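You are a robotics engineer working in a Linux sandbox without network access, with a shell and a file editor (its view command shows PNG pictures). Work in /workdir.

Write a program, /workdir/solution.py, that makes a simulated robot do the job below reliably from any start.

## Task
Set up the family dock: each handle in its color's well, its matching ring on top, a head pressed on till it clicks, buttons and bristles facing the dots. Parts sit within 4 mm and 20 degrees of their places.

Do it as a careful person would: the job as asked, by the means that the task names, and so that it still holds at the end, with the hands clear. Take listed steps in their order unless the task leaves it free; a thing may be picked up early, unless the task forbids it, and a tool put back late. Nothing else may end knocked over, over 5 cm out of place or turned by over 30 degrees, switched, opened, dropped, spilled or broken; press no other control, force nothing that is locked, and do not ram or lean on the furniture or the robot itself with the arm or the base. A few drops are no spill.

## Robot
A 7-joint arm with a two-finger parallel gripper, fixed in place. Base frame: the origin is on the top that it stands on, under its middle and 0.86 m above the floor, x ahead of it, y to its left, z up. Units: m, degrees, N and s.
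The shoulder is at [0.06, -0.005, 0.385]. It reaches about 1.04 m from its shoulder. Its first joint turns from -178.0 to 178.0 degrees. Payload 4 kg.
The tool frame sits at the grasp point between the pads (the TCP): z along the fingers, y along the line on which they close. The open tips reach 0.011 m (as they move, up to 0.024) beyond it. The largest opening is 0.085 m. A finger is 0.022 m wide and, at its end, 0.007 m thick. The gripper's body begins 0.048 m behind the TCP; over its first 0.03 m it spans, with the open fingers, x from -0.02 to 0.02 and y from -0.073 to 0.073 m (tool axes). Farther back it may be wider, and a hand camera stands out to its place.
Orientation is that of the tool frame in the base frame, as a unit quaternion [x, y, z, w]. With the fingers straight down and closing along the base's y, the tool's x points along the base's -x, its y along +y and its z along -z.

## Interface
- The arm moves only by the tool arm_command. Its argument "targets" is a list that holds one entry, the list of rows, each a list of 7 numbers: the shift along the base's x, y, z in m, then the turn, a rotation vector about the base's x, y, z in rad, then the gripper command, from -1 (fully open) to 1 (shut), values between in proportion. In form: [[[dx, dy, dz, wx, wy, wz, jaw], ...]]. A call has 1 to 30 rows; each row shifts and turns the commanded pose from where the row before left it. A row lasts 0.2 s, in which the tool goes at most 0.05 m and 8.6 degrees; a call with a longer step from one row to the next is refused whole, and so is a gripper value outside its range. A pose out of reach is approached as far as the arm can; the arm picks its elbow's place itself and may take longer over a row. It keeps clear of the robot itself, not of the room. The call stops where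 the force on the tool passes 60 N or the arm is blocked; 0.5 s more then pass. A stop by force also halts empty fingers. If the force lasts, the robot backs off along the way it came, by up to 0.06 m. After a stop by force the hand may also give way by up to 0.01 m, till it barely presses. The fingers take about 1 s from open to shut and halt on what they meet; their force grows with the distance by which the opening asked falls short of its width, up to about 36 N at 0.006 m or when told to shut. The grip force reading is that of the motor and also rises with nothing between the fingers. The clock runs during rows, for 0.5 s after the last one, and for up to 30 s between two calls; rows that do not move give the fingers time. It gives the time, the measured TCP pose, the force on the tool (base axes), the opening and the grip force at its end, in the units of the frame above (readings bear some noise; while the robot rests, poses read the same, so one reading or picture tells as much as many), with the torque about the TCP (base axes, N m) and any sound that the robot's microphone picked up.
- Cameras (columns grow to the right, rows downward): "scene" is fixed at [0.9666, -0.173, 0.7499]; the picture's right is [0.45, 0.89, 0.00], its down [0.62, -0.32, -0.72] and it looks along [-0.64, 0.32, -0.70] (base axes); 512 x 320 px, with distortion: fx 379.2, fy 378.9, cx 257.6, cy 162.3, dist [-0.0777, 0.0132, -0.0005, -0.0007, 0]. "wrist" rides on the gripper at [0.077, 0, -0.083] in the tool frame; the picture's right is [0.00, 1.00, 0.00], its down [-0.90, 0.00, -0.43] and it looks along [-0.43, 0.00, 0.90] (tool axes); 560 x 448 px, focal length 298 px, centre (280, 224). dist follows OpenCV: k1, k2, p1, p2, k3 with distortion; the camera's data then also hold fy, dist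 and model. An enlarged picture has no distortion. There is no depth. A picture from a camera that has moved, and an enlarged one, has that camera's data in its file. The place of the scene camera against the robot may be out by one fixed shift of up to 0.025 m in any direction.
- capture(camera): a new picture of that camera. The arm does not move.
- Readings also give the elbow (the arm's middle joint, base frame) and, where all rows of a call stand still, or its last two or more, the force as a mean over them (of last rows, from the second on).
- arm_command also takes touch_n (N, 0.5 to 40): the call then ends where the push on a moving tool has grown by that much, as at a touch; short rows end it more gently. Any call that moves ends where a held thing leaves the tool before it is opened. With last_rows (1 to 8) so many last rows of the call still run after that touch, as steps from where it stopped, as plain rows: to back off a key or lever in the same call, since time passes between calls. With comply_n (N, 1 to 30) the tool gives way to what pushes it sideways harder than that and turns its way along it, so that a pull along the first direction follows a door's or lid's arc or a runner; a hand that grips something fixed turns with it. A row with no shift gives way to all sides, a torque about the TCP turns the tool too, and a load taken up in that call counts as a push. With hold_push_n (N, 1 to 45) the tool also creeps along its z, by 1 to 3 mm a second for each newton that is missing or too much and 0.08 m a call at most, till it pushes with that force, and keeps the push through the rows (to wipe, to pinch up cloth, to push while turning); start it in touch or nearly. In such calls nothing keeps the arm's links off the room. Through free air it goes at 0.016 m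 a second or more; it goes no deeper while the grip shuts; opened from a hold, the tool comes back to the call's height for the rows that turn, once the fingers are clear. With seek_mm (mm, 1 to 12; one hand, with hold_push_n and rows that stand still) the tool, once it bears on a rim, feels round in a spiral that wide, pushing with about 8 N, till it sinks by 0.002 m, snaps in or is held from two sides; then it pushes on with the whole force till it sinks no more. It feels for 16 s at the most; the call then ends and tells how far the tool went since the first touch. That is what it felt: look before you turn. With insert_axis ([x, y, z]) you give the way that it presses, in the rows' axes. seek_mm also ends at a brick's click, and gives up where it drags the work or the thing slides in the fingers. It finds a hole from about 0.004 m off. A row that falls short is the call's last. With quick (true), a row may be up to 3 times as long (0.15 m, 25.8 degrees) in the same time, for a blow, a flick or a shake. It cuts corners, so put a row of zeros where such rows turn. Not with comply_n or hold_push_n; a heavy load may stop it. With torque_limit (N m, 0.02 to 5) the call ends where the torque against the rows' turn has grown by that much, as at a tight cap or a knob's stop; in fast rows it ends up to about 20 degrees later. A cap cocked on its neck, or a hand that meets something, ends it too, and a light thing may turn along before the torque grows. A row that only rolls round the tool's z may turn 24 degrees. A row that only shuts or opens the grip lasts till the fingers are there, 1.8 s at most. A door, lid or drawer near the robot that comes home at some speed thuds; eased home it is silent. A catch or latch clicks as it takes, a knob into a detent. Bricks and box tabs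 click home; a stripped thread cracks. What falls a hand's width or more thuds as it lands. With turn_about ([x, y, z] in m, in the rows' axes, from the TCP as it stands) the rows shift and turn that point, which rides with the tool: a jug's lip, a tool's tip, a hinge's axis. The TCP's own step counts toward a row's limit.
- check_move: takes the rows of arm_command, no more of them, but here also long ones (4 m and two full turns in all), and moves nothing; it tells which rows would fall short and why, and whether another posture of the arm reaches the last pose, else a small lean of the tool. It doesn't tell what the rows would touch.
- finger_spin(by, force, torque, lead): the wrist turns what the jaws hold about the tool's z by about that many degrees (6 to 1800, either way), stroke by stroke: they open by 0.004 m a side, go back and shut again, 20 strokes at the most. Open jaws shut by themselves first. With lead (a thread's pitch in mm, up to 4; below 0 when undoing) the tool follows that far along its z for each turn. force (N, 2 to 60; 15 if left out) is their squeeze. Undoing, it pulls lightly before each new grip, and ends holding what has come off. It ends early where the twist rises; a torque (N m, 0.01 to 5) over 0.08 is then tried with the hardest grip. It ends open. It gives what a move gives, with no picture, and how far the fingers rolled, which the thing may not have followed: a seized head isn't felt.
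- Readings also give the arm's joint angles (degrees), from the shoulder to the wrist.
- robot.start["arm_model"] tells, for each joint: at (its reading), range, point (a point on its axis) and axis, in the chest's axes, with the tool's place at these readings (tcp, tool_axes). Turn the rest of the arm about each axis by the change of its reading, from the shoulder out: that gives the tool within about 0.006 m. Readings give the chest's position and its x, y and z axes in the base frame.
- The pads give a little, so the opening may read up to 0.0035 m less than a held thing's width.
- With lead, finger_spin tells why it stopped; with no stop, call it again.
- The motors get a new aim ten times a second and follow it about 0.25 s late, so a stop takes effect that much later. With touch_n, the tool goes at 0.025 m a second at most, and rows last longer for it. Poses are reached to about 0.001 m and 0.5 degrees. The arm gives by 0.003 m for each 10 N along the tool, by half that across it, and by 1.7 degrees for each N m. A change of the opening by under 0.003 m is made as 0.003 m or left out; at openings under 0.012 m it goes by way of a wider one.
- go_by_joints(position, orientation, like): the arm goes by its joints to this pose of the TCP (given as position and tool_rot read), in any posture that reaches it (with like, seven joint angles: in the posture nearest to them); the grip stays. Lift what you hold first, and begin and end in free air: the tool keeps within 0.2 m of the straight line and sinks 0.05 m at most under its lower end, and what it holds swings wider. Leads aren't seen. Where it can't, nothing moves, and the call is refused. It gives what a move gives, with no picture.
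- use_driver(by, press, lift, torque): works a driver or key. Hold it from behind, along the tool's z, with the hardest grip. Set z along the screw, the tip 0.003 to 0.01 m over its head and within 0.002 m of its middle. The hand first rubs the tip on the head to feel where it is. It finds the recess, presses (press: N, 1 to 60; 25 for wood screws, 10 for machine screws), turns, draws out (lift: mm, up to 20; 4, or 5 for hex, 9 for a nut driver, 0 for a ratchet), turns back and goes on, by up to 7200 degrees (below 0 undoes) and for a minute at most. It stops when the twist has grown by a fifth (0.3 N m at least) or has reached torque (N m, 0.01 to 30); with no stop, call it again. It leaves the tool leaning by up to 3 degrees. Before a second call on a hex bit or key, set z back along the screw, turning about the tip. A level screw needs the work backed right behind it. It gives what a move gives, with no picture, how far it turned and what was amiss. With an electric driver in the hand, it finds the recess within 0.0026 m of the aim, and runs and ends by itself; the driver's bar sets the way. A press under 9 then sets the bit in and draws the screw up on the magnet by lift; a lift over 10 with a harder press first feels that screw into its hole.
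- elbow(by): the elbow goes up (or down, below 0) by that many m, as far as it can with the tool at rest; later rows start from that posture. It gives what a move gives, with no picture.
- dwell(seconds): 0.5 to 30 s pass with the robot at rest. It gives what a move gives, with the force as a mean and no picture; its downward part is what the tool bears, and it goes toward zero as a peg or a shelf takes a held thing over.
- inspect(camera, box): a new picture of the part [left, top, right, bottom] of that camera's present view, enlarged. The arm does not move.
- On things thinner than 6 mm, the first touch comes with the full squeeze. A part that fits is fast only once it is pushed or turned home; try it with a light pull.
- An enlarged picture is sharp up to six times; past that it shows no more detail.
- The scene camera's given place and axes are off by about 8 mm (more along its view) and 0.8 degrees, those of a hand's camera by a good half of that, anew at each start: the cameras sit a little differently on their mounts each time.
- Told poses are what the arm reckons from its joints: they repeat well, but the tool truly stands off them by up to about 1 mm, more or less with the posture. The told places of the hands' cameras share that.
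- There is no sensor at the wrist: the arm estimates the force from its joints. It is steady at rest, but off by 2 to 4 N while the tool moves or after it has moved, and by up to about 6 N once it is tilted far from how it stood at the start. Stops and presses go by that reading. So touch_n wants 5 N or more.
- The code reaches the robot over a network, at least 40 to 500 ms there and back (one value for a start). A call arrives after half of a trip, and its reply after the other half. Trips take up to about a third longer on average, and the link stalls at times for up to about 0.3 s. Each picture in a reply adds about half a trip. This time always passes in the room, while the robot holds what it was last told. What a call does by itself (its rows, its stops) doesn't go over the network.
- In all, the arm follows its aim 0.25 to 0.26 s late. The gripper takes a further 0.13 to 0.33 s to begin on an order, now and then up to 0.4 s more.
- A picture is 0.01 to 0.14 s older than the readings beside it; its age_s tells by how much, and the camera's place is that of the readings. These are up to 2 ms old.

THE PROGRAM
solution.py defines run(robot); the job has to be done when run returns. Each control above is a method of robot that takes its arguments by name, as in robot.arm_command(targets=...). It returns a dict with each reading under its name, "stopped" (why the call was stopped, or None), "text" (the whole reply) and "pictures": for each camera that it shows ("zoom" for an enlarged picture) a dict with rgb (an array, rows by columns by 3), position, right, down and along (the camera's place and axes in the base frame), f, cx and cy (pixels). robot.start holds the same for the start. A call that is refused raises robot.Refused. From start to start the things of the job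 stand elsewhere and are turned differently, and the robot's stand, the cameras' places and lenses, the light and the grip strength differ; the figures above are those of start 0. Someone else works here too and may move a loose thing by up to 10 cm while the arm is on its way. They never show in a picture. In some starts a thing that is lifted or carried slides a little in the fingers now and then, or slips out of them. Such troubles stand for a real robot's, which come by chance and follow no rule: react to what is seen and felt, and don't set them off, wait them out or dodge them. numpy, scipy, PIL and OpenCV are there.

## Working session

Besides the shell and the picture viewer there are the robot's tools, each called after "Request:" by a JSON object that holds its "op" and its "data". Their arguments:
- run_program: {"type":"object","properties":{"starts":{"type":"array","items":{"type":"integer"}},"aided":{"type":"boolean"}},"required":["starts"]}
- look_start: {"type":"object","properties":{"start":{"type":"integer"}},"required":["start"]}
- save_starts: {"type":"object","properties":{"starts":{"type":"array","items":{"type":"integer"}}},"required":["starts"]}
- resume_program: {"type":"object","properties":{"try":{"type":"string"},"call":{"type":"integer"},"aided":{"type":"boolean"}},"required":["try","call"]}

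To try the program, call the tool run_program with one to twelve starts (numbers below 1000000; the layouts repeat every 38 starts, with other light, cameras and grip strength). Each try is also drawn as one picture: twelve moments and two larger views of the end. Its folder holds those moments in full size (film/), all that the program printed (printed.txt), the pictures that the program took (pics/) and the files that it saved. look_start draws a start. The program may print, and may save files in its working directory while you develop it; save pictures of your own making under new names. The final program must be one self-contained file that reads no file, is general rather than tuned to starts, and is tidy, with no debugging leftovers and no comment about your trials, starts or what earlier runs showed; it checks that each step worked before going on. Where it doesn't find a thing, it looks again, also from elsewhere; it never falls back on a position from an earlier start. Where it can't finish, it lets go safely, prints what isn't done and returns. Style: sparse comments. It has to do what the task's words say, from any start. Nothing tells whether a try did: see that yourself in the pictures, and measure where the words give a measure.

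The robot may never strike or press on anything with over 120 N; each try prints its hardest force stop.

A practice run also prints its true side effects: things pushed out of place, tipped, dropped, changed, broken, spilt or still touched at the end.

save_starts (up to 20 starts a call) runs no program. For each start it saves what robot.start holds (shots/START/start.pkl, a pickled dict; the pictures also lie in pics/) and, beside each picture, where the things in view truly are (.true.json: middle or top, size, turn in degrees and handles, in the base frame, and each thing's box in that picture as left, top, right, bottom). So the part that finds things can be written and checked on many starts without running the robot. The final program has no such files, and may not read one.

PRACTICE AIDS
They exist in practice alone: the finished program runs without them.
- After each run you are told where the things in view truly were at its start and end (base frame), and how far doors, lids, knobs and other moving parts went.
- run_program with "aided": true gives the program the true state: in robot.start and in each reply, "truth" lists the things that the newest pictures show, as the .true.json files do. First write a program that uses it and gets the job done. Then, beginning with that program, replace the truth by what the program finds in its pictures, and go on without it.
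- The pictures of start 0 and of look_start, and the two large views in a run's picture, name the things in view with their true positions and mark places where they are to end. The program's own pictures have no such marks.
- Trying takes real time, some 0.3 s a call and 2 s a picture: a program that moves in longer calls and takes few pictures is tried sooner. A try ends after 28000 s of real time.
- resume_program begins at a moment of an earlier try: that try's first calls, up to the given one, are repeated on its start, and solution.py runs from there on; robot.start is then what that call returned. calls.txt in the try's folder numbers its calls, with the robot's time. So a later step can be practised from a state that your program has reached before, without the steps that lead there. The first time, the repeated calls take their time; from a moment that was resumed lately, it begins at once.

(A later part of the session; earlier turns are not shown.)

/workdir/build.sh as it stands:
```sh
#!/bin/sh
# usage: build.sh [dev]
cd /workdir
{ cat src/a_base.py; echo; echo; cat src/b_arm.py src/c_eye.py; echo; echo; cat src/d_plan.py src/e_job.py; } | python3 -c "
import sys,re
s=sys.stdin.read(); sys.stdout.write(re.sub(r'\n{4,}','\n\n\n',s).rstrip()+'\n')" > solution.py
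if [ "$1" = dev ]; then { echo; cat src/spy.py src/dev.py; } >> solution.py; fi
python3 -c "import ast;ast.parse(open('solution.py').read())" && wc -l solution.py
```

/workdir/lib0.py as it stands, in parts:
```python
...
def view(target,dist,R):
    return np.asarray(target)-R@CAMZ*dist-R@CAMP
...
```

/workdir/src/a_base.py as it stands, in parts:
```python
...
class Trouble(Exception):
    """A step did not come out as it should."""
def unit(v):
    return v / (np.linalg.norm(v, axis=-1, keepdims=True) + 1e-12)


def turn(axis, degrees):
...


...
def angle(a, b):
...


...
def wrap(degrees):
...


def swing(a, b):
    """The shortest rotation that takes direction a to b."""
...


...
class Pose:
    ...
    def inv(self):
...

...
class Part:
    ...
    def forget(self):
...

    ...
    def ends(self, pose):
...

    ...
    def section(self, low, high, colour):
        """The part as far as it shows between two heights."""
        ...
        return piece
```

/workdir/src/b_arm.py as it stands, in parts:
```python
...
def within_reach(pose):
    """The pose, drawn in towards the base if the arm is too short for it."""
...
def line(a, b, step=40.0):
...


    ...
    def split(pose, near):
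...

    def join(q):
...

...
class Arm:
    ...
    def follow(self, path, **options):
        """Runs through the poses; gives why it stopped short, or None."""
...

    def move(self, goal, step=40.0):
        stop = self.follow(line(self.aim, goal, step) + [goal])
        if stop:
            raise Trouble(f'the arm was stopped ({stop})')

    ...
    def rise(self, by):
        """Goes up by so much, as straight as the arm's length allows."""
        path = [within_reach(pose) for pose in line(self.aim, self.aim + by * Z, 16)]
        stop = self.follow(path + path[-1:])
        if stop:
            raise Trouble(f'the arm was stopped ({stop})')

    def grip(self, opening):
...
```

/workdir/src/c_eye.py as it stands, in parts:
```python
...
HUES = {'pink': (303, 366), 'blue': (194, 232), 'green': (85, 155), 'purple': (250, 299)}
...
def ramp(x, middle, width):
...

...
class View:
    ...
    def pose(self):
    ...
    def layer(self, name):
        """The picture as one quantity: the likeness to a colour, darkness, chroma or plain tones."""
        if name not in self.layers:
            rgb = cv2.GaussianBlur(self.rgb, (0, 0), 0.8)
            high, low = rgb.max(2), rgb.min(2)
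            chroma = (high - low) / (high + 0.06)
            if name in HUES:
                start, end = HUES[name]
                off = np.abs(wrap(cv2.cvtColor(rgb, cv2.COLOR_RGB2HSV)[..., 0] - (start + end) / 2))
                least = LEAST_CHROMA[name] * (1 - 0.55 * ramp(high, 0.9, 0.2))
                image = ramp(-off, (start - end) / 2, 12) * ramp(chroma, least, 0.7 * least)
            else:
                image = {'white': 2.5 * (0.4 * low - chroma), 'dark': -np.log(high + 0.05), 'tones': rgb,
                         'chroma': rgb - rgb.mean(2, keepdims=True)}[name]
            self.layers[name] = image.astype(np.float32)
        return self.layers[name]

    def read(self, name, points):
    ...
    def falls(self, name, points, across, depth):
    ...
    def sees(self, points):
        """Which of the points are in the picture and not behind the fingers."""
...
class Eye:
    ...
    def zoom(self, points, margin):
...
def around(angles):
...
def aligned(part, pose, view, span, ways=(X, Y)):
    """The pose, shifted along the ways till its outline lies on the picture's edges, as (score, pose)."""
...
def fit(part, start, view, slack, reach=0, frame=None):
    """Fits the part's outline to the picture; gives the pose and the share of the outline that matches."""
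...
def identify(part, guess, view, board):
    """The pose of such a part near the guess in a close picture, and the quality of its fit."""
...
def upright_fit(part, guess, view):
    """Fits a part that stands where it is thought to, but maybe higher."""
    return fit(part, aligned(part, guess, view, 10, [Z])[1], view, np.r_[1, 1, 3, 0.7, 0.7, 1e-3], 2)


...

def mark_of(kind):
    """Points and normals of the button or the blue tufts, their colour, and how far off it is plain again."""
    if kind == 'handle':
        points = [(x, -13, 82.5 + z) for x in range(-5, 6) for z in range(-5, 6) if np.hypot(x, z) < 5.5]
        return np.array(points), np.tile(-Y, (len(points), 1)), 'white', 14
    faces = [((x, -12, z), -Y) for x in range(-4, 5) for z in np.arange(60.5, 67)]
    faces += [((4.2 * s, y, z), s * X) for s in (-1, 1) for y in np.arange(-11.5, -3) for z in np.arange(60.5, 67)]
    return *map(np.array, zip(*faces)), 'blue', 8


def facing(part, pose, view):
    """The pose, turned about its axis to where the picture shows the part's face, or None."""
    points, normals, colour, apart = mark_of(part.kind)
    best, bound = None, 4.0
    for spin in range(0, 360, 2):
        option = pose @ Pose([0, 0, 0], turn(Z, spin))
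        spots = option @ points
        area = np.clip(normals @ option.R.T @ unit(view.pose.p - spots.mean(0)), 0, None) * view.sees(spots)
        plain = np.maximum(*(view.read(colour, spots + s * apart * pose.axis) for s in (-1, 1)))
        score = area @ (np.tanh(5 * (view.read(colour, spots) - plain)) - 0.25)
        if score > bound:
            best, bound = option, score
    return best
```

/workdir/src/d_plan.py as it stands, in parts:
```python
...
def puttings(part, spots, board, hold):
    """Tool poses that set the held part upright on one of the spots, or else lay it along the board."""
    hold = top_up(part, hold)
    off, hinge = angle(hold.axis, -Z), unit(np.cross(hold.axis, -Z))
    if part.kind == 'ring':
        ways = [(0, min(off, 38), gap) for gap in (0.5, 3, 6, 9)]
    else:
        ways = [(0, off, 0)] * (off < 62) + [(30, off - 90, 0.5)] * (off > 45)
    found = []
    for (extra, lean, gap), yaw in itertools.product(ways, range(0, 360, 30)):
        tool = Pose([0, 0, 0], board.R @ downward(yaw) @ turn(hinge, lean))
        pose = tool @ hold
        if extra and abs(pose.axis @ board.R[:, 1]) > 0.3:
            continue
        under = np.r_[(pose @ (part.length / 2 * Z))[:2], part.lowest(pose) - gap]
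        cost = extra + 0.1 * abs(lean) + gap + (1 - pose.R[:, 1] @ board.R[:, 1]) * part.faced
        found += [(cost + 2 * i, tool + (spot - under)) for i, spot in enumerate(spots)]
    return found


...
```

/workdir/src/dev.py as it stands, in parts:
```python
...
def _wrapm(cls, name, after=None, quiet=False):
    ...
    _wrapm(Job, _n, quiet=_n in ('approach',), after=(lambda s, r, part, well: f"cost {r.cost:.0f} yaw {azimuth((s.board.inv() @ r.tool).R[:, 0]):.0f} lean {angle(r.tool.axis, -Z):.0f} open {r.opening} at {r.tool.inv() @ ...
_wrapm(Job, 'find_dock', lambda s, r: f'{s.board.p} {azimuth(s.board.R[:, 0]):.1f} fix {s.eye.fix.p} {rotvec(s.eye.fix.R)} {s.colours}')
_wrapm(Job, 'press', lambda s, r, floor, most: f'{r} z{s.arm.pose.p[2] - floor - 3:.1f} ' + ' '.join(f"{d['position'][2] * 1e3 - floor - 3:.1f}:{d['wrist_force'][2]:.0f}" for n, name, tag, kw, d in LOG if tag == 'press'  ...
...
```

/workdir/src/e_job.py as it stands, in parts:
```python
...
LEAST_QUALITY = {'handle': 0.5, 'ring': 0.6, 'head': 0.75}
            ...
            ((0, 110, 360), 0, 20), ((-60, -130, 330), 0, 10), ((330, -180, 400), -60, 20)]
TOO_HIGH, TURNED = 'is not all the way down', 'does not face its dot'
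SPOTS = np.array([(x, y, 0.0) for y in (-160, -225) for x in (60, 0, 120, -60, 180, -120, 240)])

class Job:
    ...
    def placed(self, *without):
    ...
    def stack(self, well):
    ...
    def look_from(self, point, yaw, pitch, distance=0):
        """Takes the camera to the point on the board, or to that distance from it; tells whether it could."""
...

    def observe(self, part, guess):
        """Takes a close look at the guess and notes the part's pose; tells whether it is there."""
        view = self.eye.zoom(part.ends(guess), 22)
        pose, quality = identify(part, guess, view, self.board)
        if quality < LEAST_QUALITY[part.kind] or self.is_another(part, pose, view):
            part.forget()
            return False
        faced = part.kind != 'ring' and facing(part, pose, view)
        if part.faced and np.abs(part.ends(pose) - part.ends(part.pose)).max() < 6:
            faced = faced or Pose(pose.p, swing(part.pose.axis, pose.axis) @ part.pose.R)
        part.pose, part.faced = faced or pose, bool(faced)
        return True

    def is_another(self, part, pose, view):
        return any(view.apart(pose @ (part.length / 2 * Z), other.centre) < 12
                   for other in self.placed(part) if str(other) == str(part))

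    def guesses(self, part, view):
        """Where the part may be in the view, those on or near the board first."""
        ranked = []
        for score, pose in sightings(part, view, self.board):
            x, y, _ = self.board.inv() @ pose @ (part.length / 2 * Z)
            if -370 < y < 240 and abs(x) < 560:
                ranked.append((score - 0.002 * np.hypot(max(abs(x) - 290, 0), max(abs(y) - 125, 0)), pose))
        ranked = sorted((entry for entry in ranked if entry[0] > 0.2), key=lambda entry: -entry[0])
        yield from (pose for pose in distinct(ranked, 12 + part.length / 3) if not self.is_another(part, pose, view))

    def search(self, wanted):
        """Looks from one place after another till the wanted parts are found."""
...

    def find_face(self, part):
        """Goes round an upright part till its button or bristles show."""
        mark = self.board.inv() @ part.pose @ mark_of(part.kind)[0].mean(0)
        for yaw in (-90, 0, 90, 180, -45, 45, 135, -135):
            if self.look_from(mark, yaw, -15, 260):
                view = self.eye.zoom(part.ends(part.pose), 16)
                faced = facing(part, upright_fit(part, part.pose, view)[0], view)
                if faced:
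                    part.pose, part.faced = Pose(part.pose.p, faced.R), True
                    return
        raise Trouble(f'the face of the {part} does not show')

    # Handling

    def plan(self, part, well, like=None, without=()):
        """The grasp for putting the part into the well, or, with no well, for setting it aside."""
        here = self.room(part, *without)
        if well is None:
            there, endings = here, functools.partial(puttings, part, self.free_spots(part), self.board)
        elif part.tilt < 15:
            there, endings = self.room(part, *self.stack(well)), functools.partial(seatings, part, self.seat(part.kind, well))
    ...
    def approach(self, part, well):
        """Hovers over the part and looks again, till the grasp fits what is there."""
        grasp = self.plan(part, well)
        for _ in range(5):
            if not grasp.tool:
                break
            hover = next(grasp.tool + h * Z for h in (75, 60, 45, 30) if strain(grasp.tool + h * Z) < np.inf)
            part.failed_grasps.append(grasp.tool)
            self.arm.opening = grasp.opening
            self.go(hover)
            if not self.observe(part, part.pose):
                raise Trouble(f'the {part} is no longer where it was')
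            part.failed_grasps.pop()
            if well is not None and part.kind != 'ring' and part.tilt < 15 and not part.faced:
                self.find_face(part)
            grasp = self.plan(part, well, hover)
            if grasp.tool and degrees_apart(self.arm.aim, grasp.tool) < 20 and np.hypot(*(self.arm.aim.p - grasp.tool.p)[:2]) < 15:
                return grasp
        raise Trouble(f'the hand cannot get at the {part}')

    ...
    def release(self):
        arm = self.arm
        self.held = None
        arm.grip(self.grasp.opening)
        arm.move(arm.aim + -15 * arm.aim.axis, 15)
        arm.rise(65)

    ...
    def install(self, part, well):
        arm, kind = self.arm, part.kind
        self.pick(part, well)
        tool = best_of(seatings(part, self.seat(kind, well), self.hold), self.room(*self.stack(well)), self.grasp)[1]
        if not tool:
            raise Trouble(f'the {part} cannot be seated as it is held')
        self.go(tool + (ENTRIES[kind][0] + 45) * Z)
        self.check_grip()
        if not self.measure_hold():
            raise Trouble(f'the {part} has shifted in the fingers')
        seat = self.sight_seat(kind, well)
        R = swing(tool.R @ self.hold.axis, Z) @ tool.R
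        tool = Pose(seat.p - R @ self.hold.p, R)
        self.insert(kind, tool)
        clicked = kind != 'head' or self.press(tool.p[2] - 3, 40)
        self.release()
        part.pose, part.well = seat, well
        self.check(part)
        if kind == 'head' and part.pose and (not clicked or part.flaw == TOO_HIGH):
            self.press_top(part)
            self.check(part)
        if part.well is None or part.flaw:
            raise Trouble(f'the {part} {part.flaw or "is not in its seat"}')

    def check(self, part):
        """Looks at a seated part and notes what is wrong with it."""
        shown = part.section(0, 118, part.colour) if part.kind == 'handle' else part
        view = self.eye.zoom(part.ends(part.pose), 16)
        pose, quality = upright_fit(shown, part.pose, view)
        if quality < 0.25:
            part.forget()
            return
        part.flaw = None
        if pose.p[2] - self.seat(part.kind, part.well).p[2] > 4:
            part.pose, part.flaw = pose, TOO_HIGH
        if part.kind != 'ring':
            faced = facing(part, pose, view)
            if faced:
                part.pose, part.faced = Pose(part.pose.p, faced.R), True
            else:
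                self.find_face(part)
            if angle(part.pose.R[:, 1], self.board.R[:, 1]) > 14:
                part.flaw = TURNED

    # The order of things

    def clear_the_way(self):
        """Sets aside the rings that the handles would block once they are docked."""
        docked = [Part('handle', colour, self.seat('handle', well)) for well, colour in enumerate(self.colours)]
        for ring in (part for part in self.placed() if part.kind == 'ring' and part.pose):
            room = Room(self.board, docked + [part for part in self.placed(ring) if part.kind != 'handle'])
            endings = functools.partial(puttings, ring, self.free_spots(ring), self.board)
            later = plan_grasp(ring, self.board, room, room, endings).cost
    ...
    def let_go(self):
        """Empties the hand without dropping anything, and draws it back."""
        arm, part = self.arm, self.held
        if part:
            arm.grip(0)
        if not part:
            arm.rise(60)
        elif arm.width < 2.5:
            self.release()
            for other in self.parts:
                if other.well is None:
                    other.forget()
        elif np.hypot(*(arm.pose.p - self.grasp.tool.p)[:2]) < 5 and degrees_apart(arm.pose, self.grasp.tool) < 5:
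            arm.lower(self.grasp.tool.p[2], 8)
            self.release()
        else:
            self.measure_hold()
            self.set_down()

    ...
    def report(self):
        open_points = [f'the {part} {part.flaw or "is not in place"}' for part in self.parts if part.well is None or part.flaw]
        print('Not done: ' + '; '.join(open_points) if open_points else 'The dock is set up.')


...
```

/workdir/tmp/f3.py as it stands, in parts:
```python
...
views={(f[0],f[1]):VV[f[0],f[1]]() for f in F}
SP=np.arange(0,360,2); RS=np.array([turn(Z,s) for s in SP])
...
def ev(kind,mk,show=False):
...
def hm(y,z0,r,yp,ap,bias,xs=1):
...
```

```bash
cd /workdir && cat > tmp/f5.py <<'EOF'
from f3 import *
OUT=around(np.linspace(0,2*np.pi,36,endpoint=False))[:,[0,2,1]]
def full(pose,view,r=5.8,y0=12.5,y1=14.7,z0=82.2):
    best=(-9,0)
    for s in np.arange(-180,180,2):
        o=pose@Pose([0,0,0],turn(Z,s)); eye=o.inv()@view.pose.p-z0*Z
        if -eye[1]<0.3*np.hypot(*eye[:2]): continue
        pts=r*OUT+z0*Z-np.where(OUT@eye>0,y0,y1)[:,None]*Y
        ac=unit(np.cross(np.cross(Y,OUT),eye)); ac*=np.sign((ac*OUT).sum(1))[:,None]
        f=view.falls('white',o@pts,ac@o.R.T,1.0)
        best=max(best,(np.clip(f,-.2,.4).mean(),s))
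    return best
o=[]
for run,n,k,col,q,az,el in sorted(F,key=lambda f:abs(f[5])):
    if k=='handle':
        s,e=full(Pose(*q),views[run,n]); o.append(f'{run[-1]}/{n}{col[:2]} az{az:.0f} el{el:.0f}: {s:.2f} {e}')
for i in range(0,len(o),5): print(' | '.join(o[i:i+5]))
EOF
python3 tmp/f5.py
```

```text
0/353pi az0 el42: 0.34 0 | 0/359bl az2 el42: 0.40 4 | 0/356gr az-4 el39: 0.40 4 | 0/111pu az4 el43: 0.32 0 | 0/382pi az-6 el40: 0.37 0
0/356bl az9 el39: 0.40 4 | 0/350bl az10 el39: 0.40 4 | 3/72bl az10 el43: 0.22 -62 | 0/353bl az-15 el43: 0.34 -2 | 0/359pi az17 el44: 0.40 0
0/238pu az19 el21: 0.40 0 | 0/91pu az19 el43: 0.18 0 | 0/111gr az21 el45: 0.33 2 | 0/382bl az-21 el42: 0.40 2 | 0/356pi az21 el41: 0.40 2
0/350pi az21 el41: 0.40 0 | 3/72pi az21 el45: 0.26 0 | 3/109gr az26 el45: 0.23 -12 | 0/382gr az-34 el46: 0.40 -4 | 0/128pi az45 el20: 0.34 0
0/51pi az46 el23: 0.37 0 | 0/44pi az46 el36: 0.30 2 | 0/37pi az46 el23: 0.33 0 | 0/122pi az47 el20: 0.30 0 | 3/38pi az48 el23: 0.40 2
0/237gr az48 el27: 0.40 0 | 0/253gr az48 el25: 0.40 2 | 3/92pu az48 el23: 0.38 4 | 0/227bl az48 el20: 0.40 2 | 0/292bl az49 el21: 0.39 2
0/85gr az49 el23: 0.40 2 | 0/264gr az49 el20: 0.39 2 | 0/170gr az49 el21: 0.40 2 | 0/78gr az49 el36: 0.38 4 | 0/209pu az49 el20: 0.39 2
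0/71gr az50 el23: 0.40 2 | 0/203pu az50 el21: 0.39 2 | 3/126pi az50 el20: 0.27 0 | 0/176gr az50 el20: 0.39 2 | 0/61bl az50 el36: 0.39 4
0/68bl az50 el23: 0.39 2 | 0/221bl az50 el21: 0.39 2 | 3/52pi az51 el22: 0.31 4 | 0/54bl az51 el24: 0.40 4 | 3/120pi az51 el21: 0.29 2
3/55bl az51 el23: 0.36 4 | 3/75gr az53 el23: 0.36 0 | 3/217gr az54 el21: 0.30 4 | 3/89gr az55 el22: 0.35 2 | 3/218gr az55 el20: 0.35 4
3/69bl az57 el22: 0.34 4 | 3/242bl az57 el16: 0.35 6 | 3/137bl az58 el20: 0.20 -14 | 0/24bl az59 el31: 0.40 4 | 0/34bl az59 el31: 0.40 4
3/35bl az60 el32: 0.39 4 | 3/25bl az60 el32: 0.37 4 | 0/237bl az63 el36: 0.40 6 | 0/306pi az63 el29: 0.22 0 | 0/25gr az66 el39: 0.25 -4
3/26gr az67 el39: 0.40 4 | 0/263bl az69 el31: 0.29 140 | 3/232bl az74 el29: 0.26 6 | 3/27pi az88 el29: 0.18 16 | 3/24pi az88 el29: 0.18 16
0/26pu az88 el36: 0.21 16 | 3/27pu az88 el37: 0.23 16 | 0/378gr az-119 el46: 0.25 170 | 0/365gr az-119 el46: 0.27 170 | 0/375pi az122 el46: 0.23 50
0/365bl az-130 el39: 0.17 -58 | 0/378bl az-130 el39: 0.19 -58 | 0/375bl az134 el39: 0.17 62 | 0/88pu az135 el28: 0.19 -154 | 0/94pu az138 el28: 0.19 66
0/101pu az140 el43: 0.17 68 | 0/108pu az141 el28: 0.16 70 | 0/378pi az-148 el32: 0.09 -84 | 0/365pi az-148 el33: 0.11 -82 | 0/375gr az151 el33: 0.14 80
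```

```bash
cd /workdir && cat > tmp/f6.py <<'EOF'
from f3 import *
def face3(pose,view,points,normals,colour,plain,bias,pw,gain):
    Rs=pose.R@RS
    spots=np.einsum('sij,nj->sni',Rs,points)+pose.p
    ns=np.einsum('sij,nj->sni',Rs,normals)
    area=np.clip(ns@unit(view.pose.p-spots.mean((0,1))),0,None)
    pl=np.max([view.read(colour,np.einsum('sij,nj->sni',Rs,p)+pose.p) for p in plain],0)
    here=view.read(colour,spots)
    sc=(area*(np.tanh(5*(here-pl))-bias)).sum(1)
    i=sc.argmax(); near=abs(wrap(SP-SP[i]))<=14
    m=(area*here).sum(1)/(area.sum(1)+1e-9)
    j=np.where(near,m,-9).argmax()
    return wrap(SP[j]),sc.max()
import f3
for y,r in itertools.product((13.3,14,14.7),(5.5,6.1)):
    f3.face2=lambda pose,view,*a: face3(pose,view,*a,0,0)
    print(y,r,ev('handle',hm(y,82.3,r,y,18,.25),y==13.3 and r>6))
EOF
python3 tmp/f6.py
```

```text
13.3 5.5 det 0.93 rms 2.8 max 14.0 mean -0.8 p10 11 false []
[[-34, 46, 2, 53], [-21, 42, 0, 55], [-15, 43, 2, 49], [-6, 40, 0, 45], [-4, 39, 0, 55], [0, 42, -2, 40], [2, 42, 0, 59], [4, 43, -2, 56], [9, 39, 0, 55], [10, 39, 0, 55], [10, 43, -2, 41], [17, 44, -2, 46], [19, 21, -2, 25], [19, 43, -4, 43], [21, 45, -2, 47], [21, 41, -2, 48], [21, 41, -2, 48], [21, 45, -2, 37], [26, 45, -2, 38], [45, 20, -4, 11], [46, 23, -2, 15], [46, 36, 8, 11], [46, 23, -2, 15], [47, 20, -4, 8], [48, 23, -2, 20], [48, 27, -4, 26], [48, 25, -2, 25], [48, 23, -4, 22], [48, 20, -4, 15], [49, 21, -2, 19], [49, 23, -2, 19], [49, 20, -2, 16], [49, 21, -2, 16], [49, 36, 0, 27], [49, 20, -2, 16], [50, 23, -2, 21], [50, 21, -2, 13], [50, 20, 140, 0], [50, 20, -2, 14], [50, 36, 0, 28], [50, 23, -4, 17], [50, 21, -4, 13], [51, 22, -2, 15], [51, 24, -2, 20], [51, 21, -6, 9], [51, 23, 0, 21], [53, 23, 0, 19], [54, 21, 146, 0], [55, 22, -6, 19], [55, 20, -6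, 14], [57, 22, -4, 16], [57, 16, 16, 4], [58, 20, 148, 0], [59, 31, -4, 24], [59, 31, -2, 24], [60, 32, -6, 24], [60, 32, -8, 25], [63, 36, -4, 23], [63, 29, 154, 0]]
[[66, 39, 156, 0], [88, 36, -2, 3], [135, 28, 0, 0], [138, 28, 0, 0], [140, 43, 0, 0], [141, 28, 56, 1], [69, 31, 160, 0], [-148, 33, 0, 0], [-130, 39, -42, 2], [-119, 46, 0, 0], [122, 46, 34, 0], [134, 39, 46, 0], [151, 33, 0, 0], [-148, 32, -60, 0], [-130, 39, -42, 2], [-119, 46, 152, 1], [88, 29, 2, 2], [67, 39, -2, 25], [88, 29, -2, 1], [88, 37, 0, 4], [74, 29, 6, 3]]
13.3 6.1 det 0.93 rms 3.8 max 16.0 mean -1.8 p10 9 false []
14 5.5 det 1.00 rms 3.0 max 18.0 mean 0.5 p10 13 false []
14 6.1 det 1.00 rms 3.0 max 18.0 mean -0.2 p10 15 false []
14.7 5.5 det 1.00 rms 2.5 max 8.0 mean 0.9 p10 11 false [(87, 12, 5), (140, 68, 4)]
14.7 6.1 det 1.00 rms 2.2 max 8.0 mean -0.1 p10 11 false [(140, 68, 4)]
```

```bash
cd /workdir && cat > tmp/f7.py <<'EOF'
exec(open('tmp/f6.py').read().split('import f3')[0])
import f3
def tm(y,z0,z1,w,yb):
    faces=[((x,-y,z),-Y) for x in range(-4,5) for z in np.arange(z0,z1)]
    faces+=[((w*s,-yy,z),s*X) for s in (-1,1) for yy in np.arange(yb,y) for z in np.arange(z0,z1)]
    P,N=map(np.array,zip(*faces)); return P,N,'blue',[P+s*8*Z for s in (-1,1)],.25
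f3.face2=lambda pose,view,*a: face3(pose,view,*a,0,0)
for y,z0,yb in itertools.product((11,11.5,12),(60.5,61,61.5),(3.5,5.5)):
    print(y,z0,yb,ev('head',tm(y,z0,z0+6.5,4.2,yb)))
print(ev('handle',hm(14.5,82.3,6.1,14.5,18,.25),1))
EOF
python3 tmp/f7.py | cut -c1-1200
```

```text
11 60.5 3.5 det 0.97 rms 3.7 max 10.0 mean -1.0 p10 18 false []
11 60.5 5.5 det 0.97 rms 3.3 max 8.0 mean -0.8 p10 16 false []
11 61 3.5 det 0.97 rms 2.7 max 8.0 mean -0.3 p10 18 false []
11 61 5.5 det 0.97 rms 2.4 max 6.0 mean -0.4 p10 16 false []
11 61.5 3.5 det 0.97 rms 2.6 max 8.0 mean -0.1 p10 17 false []
11 61.5 5.5 det 0.97 rms 3.5 max 14.0 mean 0.6 p10 14 false []
11.5 60.5 3.5 det 0.97 rms 3.5 max 8.0 mean -1.0 p10 17 false []
11.5 60.5 5.5 det 0.97 rms 3.4 max 8.0 mean -0.7 p10 14 false []
11.5 61 3.5 det 0.97 rms 2.7 max 6.0 mean -0.7 p10 19 false []
11.5 61 5.5 det 0.97 rms 3.5 max 10.0 mean -0.2 p10 16 false []
11.5 61.5 3.5 det 0.97 rms 2.7 max 8.0 mean -0.1 p10 20 false []
11.5 61.5 5.5 det 0.97 rms 3.9 max 14.0 mean 0.5 p10 16 false []
12 60.5 3.5 det 0.97 rms 4.3 max 12.0 mean -1.9 p10 10 false []
12 60.5 5.5 det 0.97 rms 3.5 max 8.0 mean -0.7 p10 8 false []
12 61 3.5 det 0.97 rms 2.6 max 6.0 mean -0.9 p10 14 false []
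12 61 5.5 det 0.97 rms 2.4 max 6.0 mean -0.3 p10 11 false []
12 61.5 3.5 det 0.97 rms 2.5 max 8.0 mean -0.1 p10 16 false []
12 61.5 5.5 det 0.97 rms 4.5 max 14.0 mean 0.9 p10 12 false []
[[-34, 46, 0, 47], [-21, 42, -2, 56], [-15, 43, -2, 58], [-6, 40, 0, 54], [-4, 39, 0, 51], [0, 42, 0, 55], [2, 42, 0, 59], [4, 43, -2, 43], [9, 39, 0, 52], [10, 39, 0, 49], [10, 43, 0, 53], [17, 44, 0, 53], [19, 21, 0, 28], [19, 43, 0, 28], [21, 45, 2, 58], [21, 41, 0, 43], [21, 41, -2, 37], [21, 45, 2, 50], [26, 45, 0, 51], [45, 20, 0, 19], [46, 23, 0, 20], [46, 36, 6, 26], [46, 23, 0, 16], [47, 20, 0, 14], [48, 23, -2, 19], [48, 27, 0, 29], [48, 25, 0, 25], [48, 23, -4, 13], [48, 20, 0, 19], [49, 21, -2, 17], [49, 23, 0, 23], [49, 20, 0, 19], [49, 21, 0, 21], [49, 36, 2, 32], [49, 20, 0, 18], [50, 23, 0, 24], [50, 21, 0, 20], [50, 20, -2, 12], [50, 20, 0, 19], [50, 36, 2, 33], [50, 23, 0, 23], [50, 21, 0, 20], [51, 22, -2, 16], [51, 24, 0, 24], [51, 21, -2, 14], [51, 23, -2, 20], [53, 23, 2, 20], [54, 21, 0, 18], [55, 22, -6, 11], [55, 20, -2, 11], [57, 22, -2, 14], [57, 16, -2, 11], [58, 20, 14, 7], [59, 31, 2, 27], [59, 31, 2, 26], [60, 32, 0, 25], [60, 32, 0, 26], [63, 36, 4, 28], [63, 29, 4, 14]]
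[[66, 39, 4, 14], [88, 36, 8, 6], [135, 28, 0, 0], [138, 28, 0, 0], [140, 43, 68, 3], [141, 28, 62, 1], [69, 31, 160, 0], [-148, 33, 0, 0], [-130, 39, 0, 0], [-119, 46, 0, 0], [122, 46, 0, 0], [134, 39, 0, 0], [151, 33, 0, 0], [-148, 32, 0, 0], [-130, 39, 0, 0], [-119, 46, 0, 0], [88, 29, 4, 1], [67, 39, 4, 28], [88, 29, 0, 1], [88, 37, 12, 0], [74, 29, 8, 12]]
det 1.00 rms 2.6 max 14.0 mean 0.1 p10 14 false []
```

```bash
cd /workdir && python3 - <<'EOF'
import re
def sub(f,a,b,n=1):
    s=open(f).read(); assert s.count(a)>=1,(f,a); open(f,'w').write(s.replace(a,b) if n==0 else s.replace(a,b,n))
E='src/c_eye.py'
s=open(E).read(); i=s.index('def mark_of(kind):')
s=s[:i]+'''def mark_of(kind):
    """Points and normals of the button or the blue tufts, their colour, and how far off it is plain again."""
    if kind == 'handle':
        points = [(x, -14.5, 82.3 + z) for x in range(-6, 7) for z in range(-6, 7) if np.hypot(x, z) < 6.1]
        return np.array(points), np.tile(-Y, (len(points), 1)), 'white', 18
    heights = np.arange(61.3, 68)
    faces = [((x, -11.5, z), -Y) for x in range(-4, 5) for z in heights]
    faces += [((4.2 * s, y, z), s * X) for s in (-1, 1) for y in np.arange(-10.5, -3) for z in heights]
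    return *map(np.array, zip(*faces)), 'blue', 8


def facing(part, pose, view):
    """The pose, turned about its axis to where the picture shows the part's face, or None."""
    points, normals, colour, apart = mark_of(part.kind)
    spins = np.arange(0, 360, 2)
    options = [pose @ Pose([0, 0, 0], turn(Z, spin)) for spin in spins]
    spots = np.array([option @ points for option in options])
    sight = unit(view.pose.p - spots.mean((0, 1)))
    area = np.clip([normals @ (sight @ option.R) for option in options], 0, None) * view.sees(spots)
    marked = view.read(colour, spots)
    plain = np.maximum(*(view.read(colour, spots + s * apart * pose.axis) for s in (-1, 1)))
    scores = (area * (np.tanh(5 * (marked - plain)) - 0.25)).sum(1)
    if scores.max() < 8:
        return None
    near = (np.abs(wrap(spins - spins[scores.argmax()])) <= 14) & (scores > 0)
    return options[np.where(near, (area * marked).sum(1) / (area.sum(1) + 1e-9), -np.inf).argmax()]
'''
open(E,'w').write(s)
sub(E,'''                start, end = HUES[name]
''','''                start, end = HUES[name]
                start = start - (name == 'blue') * 14 * ramp(high, 0.95, 0.08)  # glare turns blue into cyan
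''')
sub(E,'''    return fit(part, aligned(part, guess, view, 10, [Z])[1], view, np.r_[1, 1, 3, 0.7, 0.7, 1e-3], 2)
''','''    best = (guess, 0.0)
    for start in (guess, aligned(part, guess + 9 * Z, view, 9, [Z])[1]):
        pose, quality = fit(part, aligned(part, start, view, 2.5)[1], view, np.r_[1, 1, 1.5, 0.7, 0.7, 1e-3])
        if quality > best[1] + 0.1:
            best = pose, quality
    return best
''')
sub('src/d_plan.py',"        ways = [(0, off, 0)] * (off < 62) + [(30, off - 90, 0.5)] * (off > 45)\n",
"        ways = itertools.compress([(0, off, 0), (30, off - 90, 0.5)], [off < 62, off > 45])\n")
sub('src/b_arm.py','''        path = [within_reach(pose) for pose in line(self.aim, self.aim + by * Z, 16)]
        stop = self.follow(path + path[-1:])
        if stop:
            raise Trouble(f'the arm was stopped ({stop})')
''','''        self.move(*map(within_reach, line(self.aim, self.aim + by * Z, 16)))
''')
sub('src/b_arm.py','''    def move(self, goal, step=40.0):
        stop = self.follow(line(self.aim, goal, step) + [goal])
''','''    def move(self, *goals, step=40.0):
        path = [pose for a, b in zip([self.aim, *goals], goals) for pose in line(a, b, step)]
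        stop = self.follow(path + path[-1:])
''')
J='src/e_job.py'
sub(J,"arm.move(arm.aim + -15 * arm.aim.axis, 15)","arm.move(arm.aim + -15 * arm.aim.axis, step=15)")
s=open(J).read()
a=s.index('    def observe(self'); b=s.index('    def guesses(self')
s=s[:a]+'''    def observe(self, part, guess):
        """Takes a close look at the guess and notes the part's pose; tells whether it is there."""
        view = self.eye.zoom(part.ends(guess), 22)
        pose, quality = identify(part, guess, view, self.board)
        found = quality > LEAST_QUALITY[part.kind] and not self.is_another(part, pose, view)
        faced = found and part.kind != 'ring' and facing(part, pose, view)
        if found and not faced and part.faced and np.abs(part.ends(pose) - part.ends(part.pose)).max() < 6:
            faced = Pose(pose.p, swing(part.pose.axis, pose.axis) @ part.pose.R)
        if not found or (part.kind == 'head' and not faced):
            part.forget()
            return False
        part.pose, part.faced = faced or pose, bool(faced)
        return True

    def is_another(self, part, pose, view):
        """Whether the view shows one of the part's twins there or, for a head, a handle's white collar."""
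        others = self.placed(part)
        twins = [other.centre for other in others if str(other) == str(part)]
        collars = [other.pose @ (122 * Z) for other in others if (part.kind, other.kind) == ('head', 'handle')]
        return (any(view.apart(pose @ (part.length / 2 * Z), twin) < 12 for twin in twins)
                or any(view.apart(pose @ (6 * Z), collar) < 6 for collar in collars if part.well is None))

'''+s[b:]
a=s.index('    def find_face(self'); b=s.index('    # Handling')
s=s[:a]+'''    def views_round(self, part, yaws):
        """Close views of an upright part from the given sides."""
        for yaw in yaws:
            if self.look_from(self.board.inv() @ part.centre, yaw, -15, 270):
                yield self.eye.zoom(part.ends(part.pose), 16)

    def find_face(self, part):
        """Goes round an upright part till its button or bristles show."""
        for view in self.views_round(part, (-90, 0, 90, 180, -45, 45, 135, -135)):
            faced = facing(part, upright_fit(part, part.pose, view)[0], view)
            if faced:
                part.pose, part.faced = Pose(part.pose.p, faced.R), True
                return
        raise Trouble(f'the face of the {part} does not show')

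'''+s[b:]
a=s.index('    def check(self'); b=s.index('    # The order of things')
s=s[:a]+'''    def judge(self, part, view):
        """What the view shows to be wrong with a seated part, or None, and the part's pose."""
        seat, covered = self.seat(part.kind, part.well), part is not self.stack(part.well)[-1]
        shown = part.section(0, 110 if covered else 118, part.colour) if part.kind == 'handle' else part
        pose, quality = upright_fit(shown, seat, view)
        if quality < (0.25 if covered else 0.45):
            return MISSING, seat
        faced = pose if part.kind == 'ring' else facing(part, pose, view)
        if pose.p[2] > seat.p[2] + 4 and not covered:
            return TOO_HIGH, faced or pose
        if not faced or angle(faced.R[:, 1], seat.R[:, 1]) > 14:
            return TURNED if faced else UNFACED, faced or pose
        return None, Pose(seat.p, faced.R)

    def check(self, part):
        """Notes what is wrong with a seated part; a flaw counts only if no view shows the part right."""
        verdicts = []
        views = itertools.chain([self.eye.zoom(part.ends(part.pose), 16)], self.views_round(part, (-90, -50, -130)))
        for view in views:
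            verdicts.append(self.judge(part, view))
            if not verdicts[-1][0]:
                break
        part.flaw, part.pose = min(reversed(verdicts), key=lambda verdict: FLAWS.index(verdict[0]))
        part.faced = part.kind != 'ring' and part.flaw in (None, TURNED)
        if part.flaw == MISSING:
            part.forget()

'''+s[b:]
open(J,'w').write(s)
sub(J,"TOO_HIGH, TURNED = 'is not all the way down', 'does not face its dot'\n",
"FLAWS = (None, 'is not all the way down', 'does not face its dot', 'does not show its face', 'is not in its seat')\nTOO_HIGH, TURNED, UNFACED, MISSING = FLAWS[1:]\n")
sub(J,'''raise Trouble(f'the {part} {part.flaw or "is not in its seat"}')''','''raise Trouble(f'the {part} {part.flaw or MISSING}')''')
sub(J,'''part.flaw or "is not in place"''','''part.flaw or MISSING''')
sub(J,'''        raise Trouble(f'the hand cannot get at the {part}')''','''        if part.well is None:
            part.forget()
        raise Trouble(f'the hand cannot get at the {part}')''')
sub(J,'''        if not part:
            arm.rise(60)
''','''        if not part:
            arm.rise(np.clip(300 - arm.aim.p[2], 0, 60))
''')
sub('src/dev.py',"_wrapm(Job, 'find_dock'","_wrapm(Job, 'judge', lambda s, r, *a: r[0], quiet=True)\n_wrapm(Job, 'find_dock'")
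EOF
./build.sh dev; python3 tmp/f1.py | awk '{print $NF}' | sort -n | uniq -c | tr '\n' ' '
```

```text
1607 solution.py
      1 -8       5 -6       4 -4      20 -2      47 0      22 None       9 2       4 4       2 8 
```

```bash
cd /workdir && cat > tmp/sm.py <<'EOF'
# short summary of a run's log: troubles, low qualities, big errors
import sys,re,glob
for run in sorted(sum((glob.glob('/workdir/runs/'+a+'*') for a in sys.argv[1:]),[])):
    try: L=open(run+'/log.txt').read().splitlines()
    except Exception as e: print(run,e); continue
    print('==',run.split('/')[-1],L[-2].split()[0],'calls',L[-1])
    for l in L:
        s=False
        m=re.search(r'(identify|in_hand|upright_fit|top)( \w+ (\w+))? q([\d.]+)',l)
        if m:
            q=float(m[4]); s=q<{'identify':.62 if m[3]=='handle' else .8,'in_hand':.55,'upright_fit':.5,'top':.85}[m[1]]
            d=re.search(r'true d\[(.*?)\]',l)
            if d and max(abs(float(x)) for x in d[1].split())>3: s=True
        if re.search(r'!!|unwind|set_aside|press_top|judge -> [a-z]|Error|File ',l): s=True
        if '#' in l and 'snap' not in l: s=True
        m=re.search(r'lower -> (\S+)',l)
        if m and (float(m[1])>21 or 7.5<float(m[1])<13): s=True
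        if s: print(re.sub(r'\s+',' ',l)[:170])
EOF
```

```text
(no output)
```

Request:
{"op": "run_program", "data": {"starts": [0,9,12,22], "aided": true}}

```text
start 0: the program ran to its end; ended at 467 s after 358 calls; force stops 0; side effects: none; picture: runs/015_start0/film.png
truly, at the start (base frame, m): pink brush handle middle [0.31, 0.15, 0.084], turned 0.0 degrees; pink marker ring middle [0.689, 0.215, 0.016], turned -45.0 degrees; blue brush handle middle [0.31, 0.245, 0.084], turned 0.0 degrees; blue marker ring middle [0.335, 0.088, 0.01], turned 128.0 degrees; green brush handle middle [0.245, 0.245, 0.084], turned 0.0 degrees; green marker ring middle [0.611, 0.167, 0.016], turned 127.0 degrees; purple brush handle middle [0.245, 0.15, 0.084], turned 0.0 degrees; purple marker ring middle [0.391, 0.089, 0.011], turned 170.0 degrees; new brush head middle [0.65, 0.128, 0.05], turned 0.0 degrees; new brush head middle [0.715, 0.128, 0.05], turned 0.0 degrees; new brush head middle [0.65, 0.272, 0.05], turned 0.0 degrees; new brush head middle [0.715, 0.272, 0.05], turned 0.0 degrees
truly, at the end (base frame, m): pink brush handle middle [0.397, 0.234, 0.094], turned -1.0 degrees; pink marker ring middle [0.398, 0.235, 0.144], turned 15.0 degrees; blue brush handle middle [0.451, 0.234, 0.094], turned 4.0 degrees; blue marker ring middle [0.452, 0.235, 0.144], turned 53.0 degrees; green brush handle middle [0.507, 0.234, 0.094], turned 5.0 degrees; green marker ring middle [0.508, 0.235, 0.144], turned 127.0 degrees; purple brush handle middle [0.563, 0.234, 0.094], turned -1.0 degrees; purple marker ring middle [0.564, 0.235, 0.144], turned 55.0 degrees; new brush head middle [0.563, 0.233, 0.186], turned 1.0 degrees; new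 brush head middle [0.451, 0.233, 0.186], turned 3.0 degrees; new brush head middle [0.397, 0.233, 0.186], turned -3.0 degrees; new brush head middle [0.507, 0.233, 0.186], turned 3.0 degrees; family dock middle [0.48, 0.228, 0.028], turned 0.0 degrees; toothbrush parts board middle [0.48, 0.195, 0.015], turned 0.0 degrees; shaker start key middle [0.435, 0.36, 0.035], slid to -0.0 (shut 0.0, open 0.003); shaker cradle middle [0.452, 0.405, 0.049], turned to -0.0 degrees (shut 0.0, open 8.0)
truly, parts that move: shaker start key slides from 0 (shut) to 3 (open) mm: -0 at the start, -0 to -0 on the way, -0 at the end; shaker cradle turns from 0 (shut) to 8 (open) degrees: -0 at the start, -0 to -0 on the way, -0 at the end; charger switch turns from 0 (shut) to 50 (open) degrees: -0 at the start, -0 to -0 on the way, -0 at the end; nail lamp timer key slides from 0 (shut) to 3 (open) mm: -0 at the start, -0 to -0 on the way, -0 at the end; brush washer key slides from 0 (shut) to 3 (open) mm: -0 at the start, -0 to -0 on the way, -0 at the end
The dock is set up.

start 9: the program ran to its end; ended at 538 s after 370 calls; force stops 0; side effects: none; picture: runs/015_start9/film.png
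truly, at the start (base frame, m): pink brush handle middle [0.113, 0.325, 0.084], turned 45.0 degrees; pink marker ring middle [0.123, 0.244, 0.01], turned 55.0 degrees; blue brush handle middle [0.046, 0.392, 0.084], turned 45.0 degrees; blue marker ring middle [0.399, 0.686, 0.004], turned -65.0 degrees; green brush handle middle [0.0, 0.346, 0.084], turned 45.0 degrees; green marker ring middle [-0.002, 0.435, 0.004], turned 6.0 degrees; purple brush handle middle [0.067, 0.279, 0.084], turned 45.0 degrees; purple marker ring middle [0.356, 0.506, 0.016], turned 80.0 degrees; new brush head middle [0.37, 0.55, 0.05], turned 45.0 degrees; new brush head middle [0.416, 0.596, 0.05], turned 45.0 degrees; new brush head middle [0.268, 0.651, 0.05], turned 45.0 degrees; new brush head middle [0.314, 0.697, 0.05], turned 45.0 degrees; shaker start key middle [0.053, 0.562, 0.035], slid to -0.0 (shut 0.0, open 0.003); charger switch middle [-0.109, 0.477, 0.027], turned to -0.0 degrees (shut 0.0, open 50.0); shaker cradle middle [0.033, 0.606, 0.049], turned to -0.0 degrees (shut 0.0, open 8.0); brush washer plug middle [-0.203, 0.683, 0.192], turned 45.0 degrees
truly, at the end (base frame, m): pink brush handle middle [0.115, 0.446, 0.094], turned 43.0 degrees; pink marker ring middle [0.115, 0.447, 0.144], turned 30.0 degrees; blue brush handle middle [0.154, 0.487, 0.094], turned 51.0 degrees; blue marker ring middle [0.154, 0.487, 0.144], turned -108.0 degrees; green brush handle middle [0.194, 0.525, 0.094], turned 47.0 degrees; green marker ring middle [0.194, 0.525, 0.144], turned 16.0 degrees; purple brush handle middle [0.233, 0.564, 0.094], turned 46.0 degrees; purple marker ring middle [0.233, 0.565, 0.144], turned 34.0 degrees; new brush head middle [0.195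, 0.524, 0.186], turned 50.0 degrees; new brush head middle [0.234, 0.563, 0.186], turned 49.0 degrees; new brush head middle [0.156, 0.486, 0.186], turned 50.0 degrees; new brush head middle [0.116, 0.445, 0.186], turned 42.0 degrees; family dock middle [0.178, 0.501, 0.028], turned 45.0 degrees; toothbrush parts board middle [0.202, 0.477, 0.015], turned 45.0 degrees; shaker start key middle [0.053, 0.562, 0.035], slid to -0.0 (shut 0.0, open 0.003); shaker cradle middle [0.033, 0.606, 0.049], turned to -0.0 degrees (shut 0.0, open 8.0)
truly, parts that move: shaker start key slides from 0 (shut) to 3 (open) mm: -0 at the start, -0 to -0 on the way, -0 at the end; charger switch turns from 0 (shut) to 50 (open) degrees: -0 at the start, -0 to -0 on the way, -0 at the end; shaker cradle turns from 0 (shut) to 8 (open) degrees: -0 at the start, -0 to -0 on the way, -0 at the end; brush washer key slides from 0 (shut) to 3 (open) mm: -0 at the start, -0 to -0 on the way, -0 at the end; flosser switch turns from 0 (shut) to 50 (open) degrees: -0 at the start, -0 to -0 on the way, -0 at the end
Trouble: the green ring does not sit right in the fingers
The dock is set up.

start 12: the program ran to its end; ended at 1092 s after 654 calls; force stops 1, the hardest at 60 N; side effects: none; picture: runs/015_start12/film.png
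truly, at the start (base frame, m): pink brush handle middle [0.148, 0.361, 0.084], turned 45.0 degrees; pink marker ring middle [0.245, 0.384, 0.016], turned 61.0 degrees; blue brush handle middle [0.081, 0.428, 0.084], turned 45.0 degrees; blue marker ring middle [0.408, 0.525, 0.004], turned -1.0 degrees; green brush handle middle [0.035, 0.382, 0.084], turned 45.0 degrees; green marker ring middle [0.366, 0.486, 0.01], turned 56.0 degrees; purple brush handle middle [0.103, 0.315, 0.084], turned 45.0 degrees; purple marker ring middle [0.466, 0.593, 0.012], turned -133.0 degrees; new brush head middle [0.405, 0.585, 0.05], turned 45.0 degrees; new brush head middle [0.451, 0.631, 0.05], turned 45.0 degrees; new brush head middle [0.303, 0.687, 0.05], turned 45.0 degrees; new brush head middle [0.349, 0.733, 0.05], turned 45.0 degrees; battery charger plug middle [-0.21, 0.676, 0.192], turned 45.0 degrees; brush washer plug middle [-0.167, 0.719, 0.192], turned 45.0 degrees; charger switch middle [-0.074, 0.512, 0.027], turned to -0.0 degrees (shut 0.0, open 50.0); nail lamp timer key middle [-0.202, 0.361, 0.086], slid to -0.0 (shut 0.0, open 0.003)
truly, at the end (base frame, m): pink brush handle middle [0.151, 0.479, 0.094], turned 44.0 degrees; pink marker ring middle [0.151, 0.479, 0.144], turned -10.0 degrees; blue brush handle middle [0.191, 0.52, 0.094], turned 46.0 degrees; blue marker ring middle [0.191, 0.52, 0.144], turned -137.0 degrees; green brush handle middle [0.231, 0.559, 0.094], turned 49.0 degrees; green marker ring middle [0.231, 0.559, 0.144], turned 130.0 degrees; purple brush handle middle [0.271, 0.596, 0.094], turned 47.0 degrees; purple marker ring middle [0.271, 0.597, 0.144], turned -90.0 degrees; new brush head middle [0.272, 0.595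, 0.186], turned 46.0 degrees; new brush head middle [0.395, 0.445, 0.038], turned 115.0 degrees; new brush head middle [0.151, 0.477, 0.186], turned 21.0 degrees; new brush head middle [0.232, 0.558, 0.186], turned 46.0 degrees; family dock middle [0.216, 0.534, 0.028], turned 44.0 degrees; toothbrush parts board middle [0.239, 0.51, 0.015], turned 44.0 degrees; shaker start key middle [0.088, 0.598, 0.035], slid to -0.0 (shut 0.0, open 0.003); shaker cradle middle [0.069, 0.641, 0.049], turned to -0.0 degrees (shut 0.0, open 8.0)
truly, parts that move: charger switch turns from 0 (shut) to 50 (open) degrees: -0 at the start, -0 to -0 on the way, -0 at the end; nail lamp timer key slides from 0 (shut) to 3 (open) mm: -0 at the start, -0 to -0 on the way, -0 at the end; shaker start key slides from 0 (shut) to 3 (open) mm: -0 at the start, -0 to -0 on the way, -0 at the end; shaker cradle turns from 0 (shut) to 8 (open) degrees: -0 at the start, -0 to -0 on the way, -0 at the end; brush washer key slides from 0 (shut) to 3 (open) mm: -0 at the start, -0 to -0 on the way, -0 at the end
Trouble: the white head does not sit right in the fingers
Trouble: the white head is no longer where it was
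Trouble: the white head does not face its dot
Trouble: something is in the way at the white head
Trouble: something is in the way at the white head
Trouble: something is in the way at the white head
Trouble: something is in the way at the white head
Trouble: something is in the way at the white head
Trouble: the white head does not sit right in the fingers
Trouble: the white head does not sit right in the fingers
Trouble: the white head does not sit right in the fingers
Trouble: the white head is no longer where it was
Trouble: the arm did not arrive (stopped in row 11: the held thing left the tool; the commanded pose is now the measured one)
Trouble: the arm was stopped (stopped in row 4: the held thing left the tool; the commanded pose is now the measured one)
Trouble: the white head is no longer where it was
Not done: the purple ring is not in its seat; the white head is not in its seat; the white head does not face its dot

start 22: the program ran to its end; ended at 459 s after 343 calls; force stops 0; side effects: none; picture: runs/015_start22/film.png
truly, at the start (base frame, m): pink brush handle middle [0.31, 0.2, 0.084], turned 0.0 degrees; pink marker ring middle [0.638, 0.263, 0.016], turned 13.0 degrees; blue brush handle middle [0.31, 0.295, 0.084], turned 0.0 degrees; blue marker ring middle [0.713, 0.233, 0.016], turned 59.0 degrees; green brush handle middle [0.245, 0.295, 0.084], turned 0.0 degrees; green marker ring middle [0.636, 0.359, 0.004], turned 167.0 degrees; purple brush handle middle [0.245, 0.2, 0.084], turned 0.0 degrees; purple marker ring middle [0.217, 0.351, 0.011], turned 141.0 degrees; new brush head middle [0.65, 0.177, 0.05], turned 0.0 degrees; new brush head middle [0.715, 0.177, 0.05], turned 0.0 degrees; new brush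 head middle [0.65, 0.321, 0.05], turned 0.0 degrees; new brush head middle [0.715, 0.321, 0.05], turned 0.0 degrees
truly, at the end (base frame, m): pink brush handle middle [0.396, 0.285, 0.094], turned 1.0 degrees; pink marker ring middle [0.396, 0.285, 0.144], turned -65.0 degrees; blue brush handle middle [0.452, 0.285, 0.094], turned 5.0 degrees; blue marker ring middle [0.453, 0.285, 0.144], turned -26.0 degrees; green brush handle middle [0.507, 0.284, 0.094], turned -1.0 degrees; green marker ring middle [0.507, 0.284, 0.144], turned -167.0 degrees; purple brush handle middle [0.563, 0.286, 0.094], turned 2.0 degrees; purple marker ring middle [0.564, 0.286, 0.144], turned 173.0 degrees; new brush head middle [0.564, 0.284, 0.186], turned 3.0 degrees; new brush head middle [0.508, 0.283, 0.186], turned 2.0 degrees; new brush head middle [0.453, 0.283, 0.186], turned 7.0 degrees; new brush head middle [0.396, 0.283, 0.186], turned 2.0 degrees; family dock middle [0.48, 0.278, 0.028], turned 0.0 degrees; toothbrush parts board middle [0.48, 0.245, 0.015], turned 0.0 degrees; brush washer key middle [0.62, 0.41, 0.038], slid to -0.0 (shut 0.0, open 0.003); shaker start key middle [0.435, 0.41, 0.035], slid to -0.0 (shut 0.0, open 0.003)
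truly, parts that move: shaker start key slides from 0 (shut) to 3 (open) mm: -0 at the start, -0 to -0 on the way, -0 at the end; brush washer key slides from 0 (shut) to 3 (open) mm: -0 at the start, -0 to -0 on the way, -0 at the end; shaker cradle turns from 0 (shut) to 8 (open) degrees: -0 at the start, -0 to -0 on the way, -0 at the end; charger switch turns from 0 (shut) to 50 (open) degrees: -0 at the start, -0 to -0 on the way, -0 at the end
The dock is set up.
```

```bash
cd /workdir && python3 tmp/sm.py 015_start0 015_start9 015_start22; grep -h "top q" runs/015*/log.txt | awk '{print $3}' | sort | uniq -c | tr '\n' ' '
```

```text
== 015_start0 358 calls cpu 32
23 identify pink handle q0.52 c[-169.7 -45.3 84. ] t0 y-0 | true d[-0.1 -0.6 0.4] t0 y0
108 judge -> does not show its face
128 set_aside blue ring
181 set_aside purple ring
337 upright_fit green ring q0.39 d[-0.4 0.1 -0.4] c[ 27.6 40.1 143.6] t1 y-0 | true d[ 0.2 -0.1 0.8] t0 y127
340 upright_fit purple ring q0.43 d[-0.2 -0.6 -0.3] c[ 83.8 39.4 143.7] t0 y-0 | true d[0. 0.6 0.6] t0 y55
349 judge -> does not show its face
355 judge -> does not show its face
== 015_start22 343 calls cpu 30
30 identify purple ring q0.26 c[89.6 19.1 23.4] t53 y84 | true d[-353.8 85.7 -12.5] t63 y141
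34 identify white head q0.45 c[-41.4 4.3 81.5] t0 y-0 | true d[210.4 72.6 -31.7] t0 y0
35 identify white head q0.99 c[-234.4 89.9 38.3] t16 y60 | true d[403.4 -13. 11.6] t0 y0
37 identify white head q0.60 c[-167.1 64.2 63.9] t71 y-83 | true d[336.1 12.7 -14. ] t0 y0
65 in_hand blue handle q0.36 d[-0.4 0.7 -0.3] a0.4 c[-27.5 40.5 161.3] t0 y-0 | true d[-1.2 0. -0.4] t1 y2
157 set_aside purple ring
319 upright_fit blue ring q0.42 d[ 0.3 0.1 -0.4] c[-27.7 40. 143.6] t0 y0 | true d[-0.3 0.2 0.2] t0 y-26
322 upright_fit green ring q0.44 d[-1.2 -0.5 -0.2] c[ 26.8 39.5 143.8] t0 y-0 | true d[-0.8 -0.1 0.1] t0 y-167
325 upright_fit purple ring q0.38 d[-0. 1. -0.4] c[ 84. 41. 143.6] t0 y-0 | true d[-0.9 0.6 0.2] t0 y173
331 judge -> does not show its face
340 judge -> does not show its face
== 015_start9 370 calls cpu 40
34 identify white head q0.54 c[-166.5 64.4 64.9] t69 y-82 | true d[336. 12.6 -16. ] t0 y0
35 identify white head q0.65 c[-166.8 64.5 64.3] t70 y-83 | true d[336.3 12.5 -15.3] t0 y0
98 in_hand purple handle q0.50 d[-0.2 0.9 -0.6] a0.4 c[ 84.4 39.4 161.3] t0 y0 | true d[-0. 0. -1.4] t0 y2
105 set_aside pink ring
121 identify pink ring q0.47 c[ 3.3 -158.8 4. ] t0 y0 | true d[-0.8 -0.1 -1.1] t180 y150
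123 unwind P[ 0.2 12.8 375.4]
127 identify pink ring q0.29 c[ 1.8 -159.1 4. ] t0 y-0 | true d[ 0.7 0.2 -1.1] t180 y150
128 identify pink ring q0.29 c[-86. 17. 33.4] t54 y-87 | true d[ 88.5 -175.8 -30.5] t180 y150
129 identify pink ring q0.39 c[129.4 -89.5 16. ] t0 y0 | true d[-126.8 -69.4 -13.1] t180 y150
175 !! Trouble the green ring does not sit right in the fingers
189 identify white head q0.71 c[-41.2 86.8 37.5] t0 y0 | true d[210.7 -9.9 11.4] t0 y0
343 upright_fit pink ring q0.47 d[ 1. 0.3 -0. ] c[-83.1 39.5 144. ] t0 y-0 | true d[-0.5 0.6 -1.1] t180 y-15
346 upright_fit blue ring q0.40 d[ 0.1 0.9 -0.2] c[-27.3 40.6 143.8] t0 y-0 | true d[-0.4 0.5 -0.9] t180 y-153
352 upright_fit purple ring q0.46 d[-0.3 -0.9 -0.5] c[ 83.1 39.6 143.5] t0 y-0 | true d[ 0.1 1.3 -0.5] t0 y-11
355 judge -> does not show its face
361 judge -> does not show its face
      1 q0.54       1 q0.91       1 q0.93       5 q0.95       1 q0.96       4 q0.97       6 q0.98       8 q0.99       4 q1.00 
```

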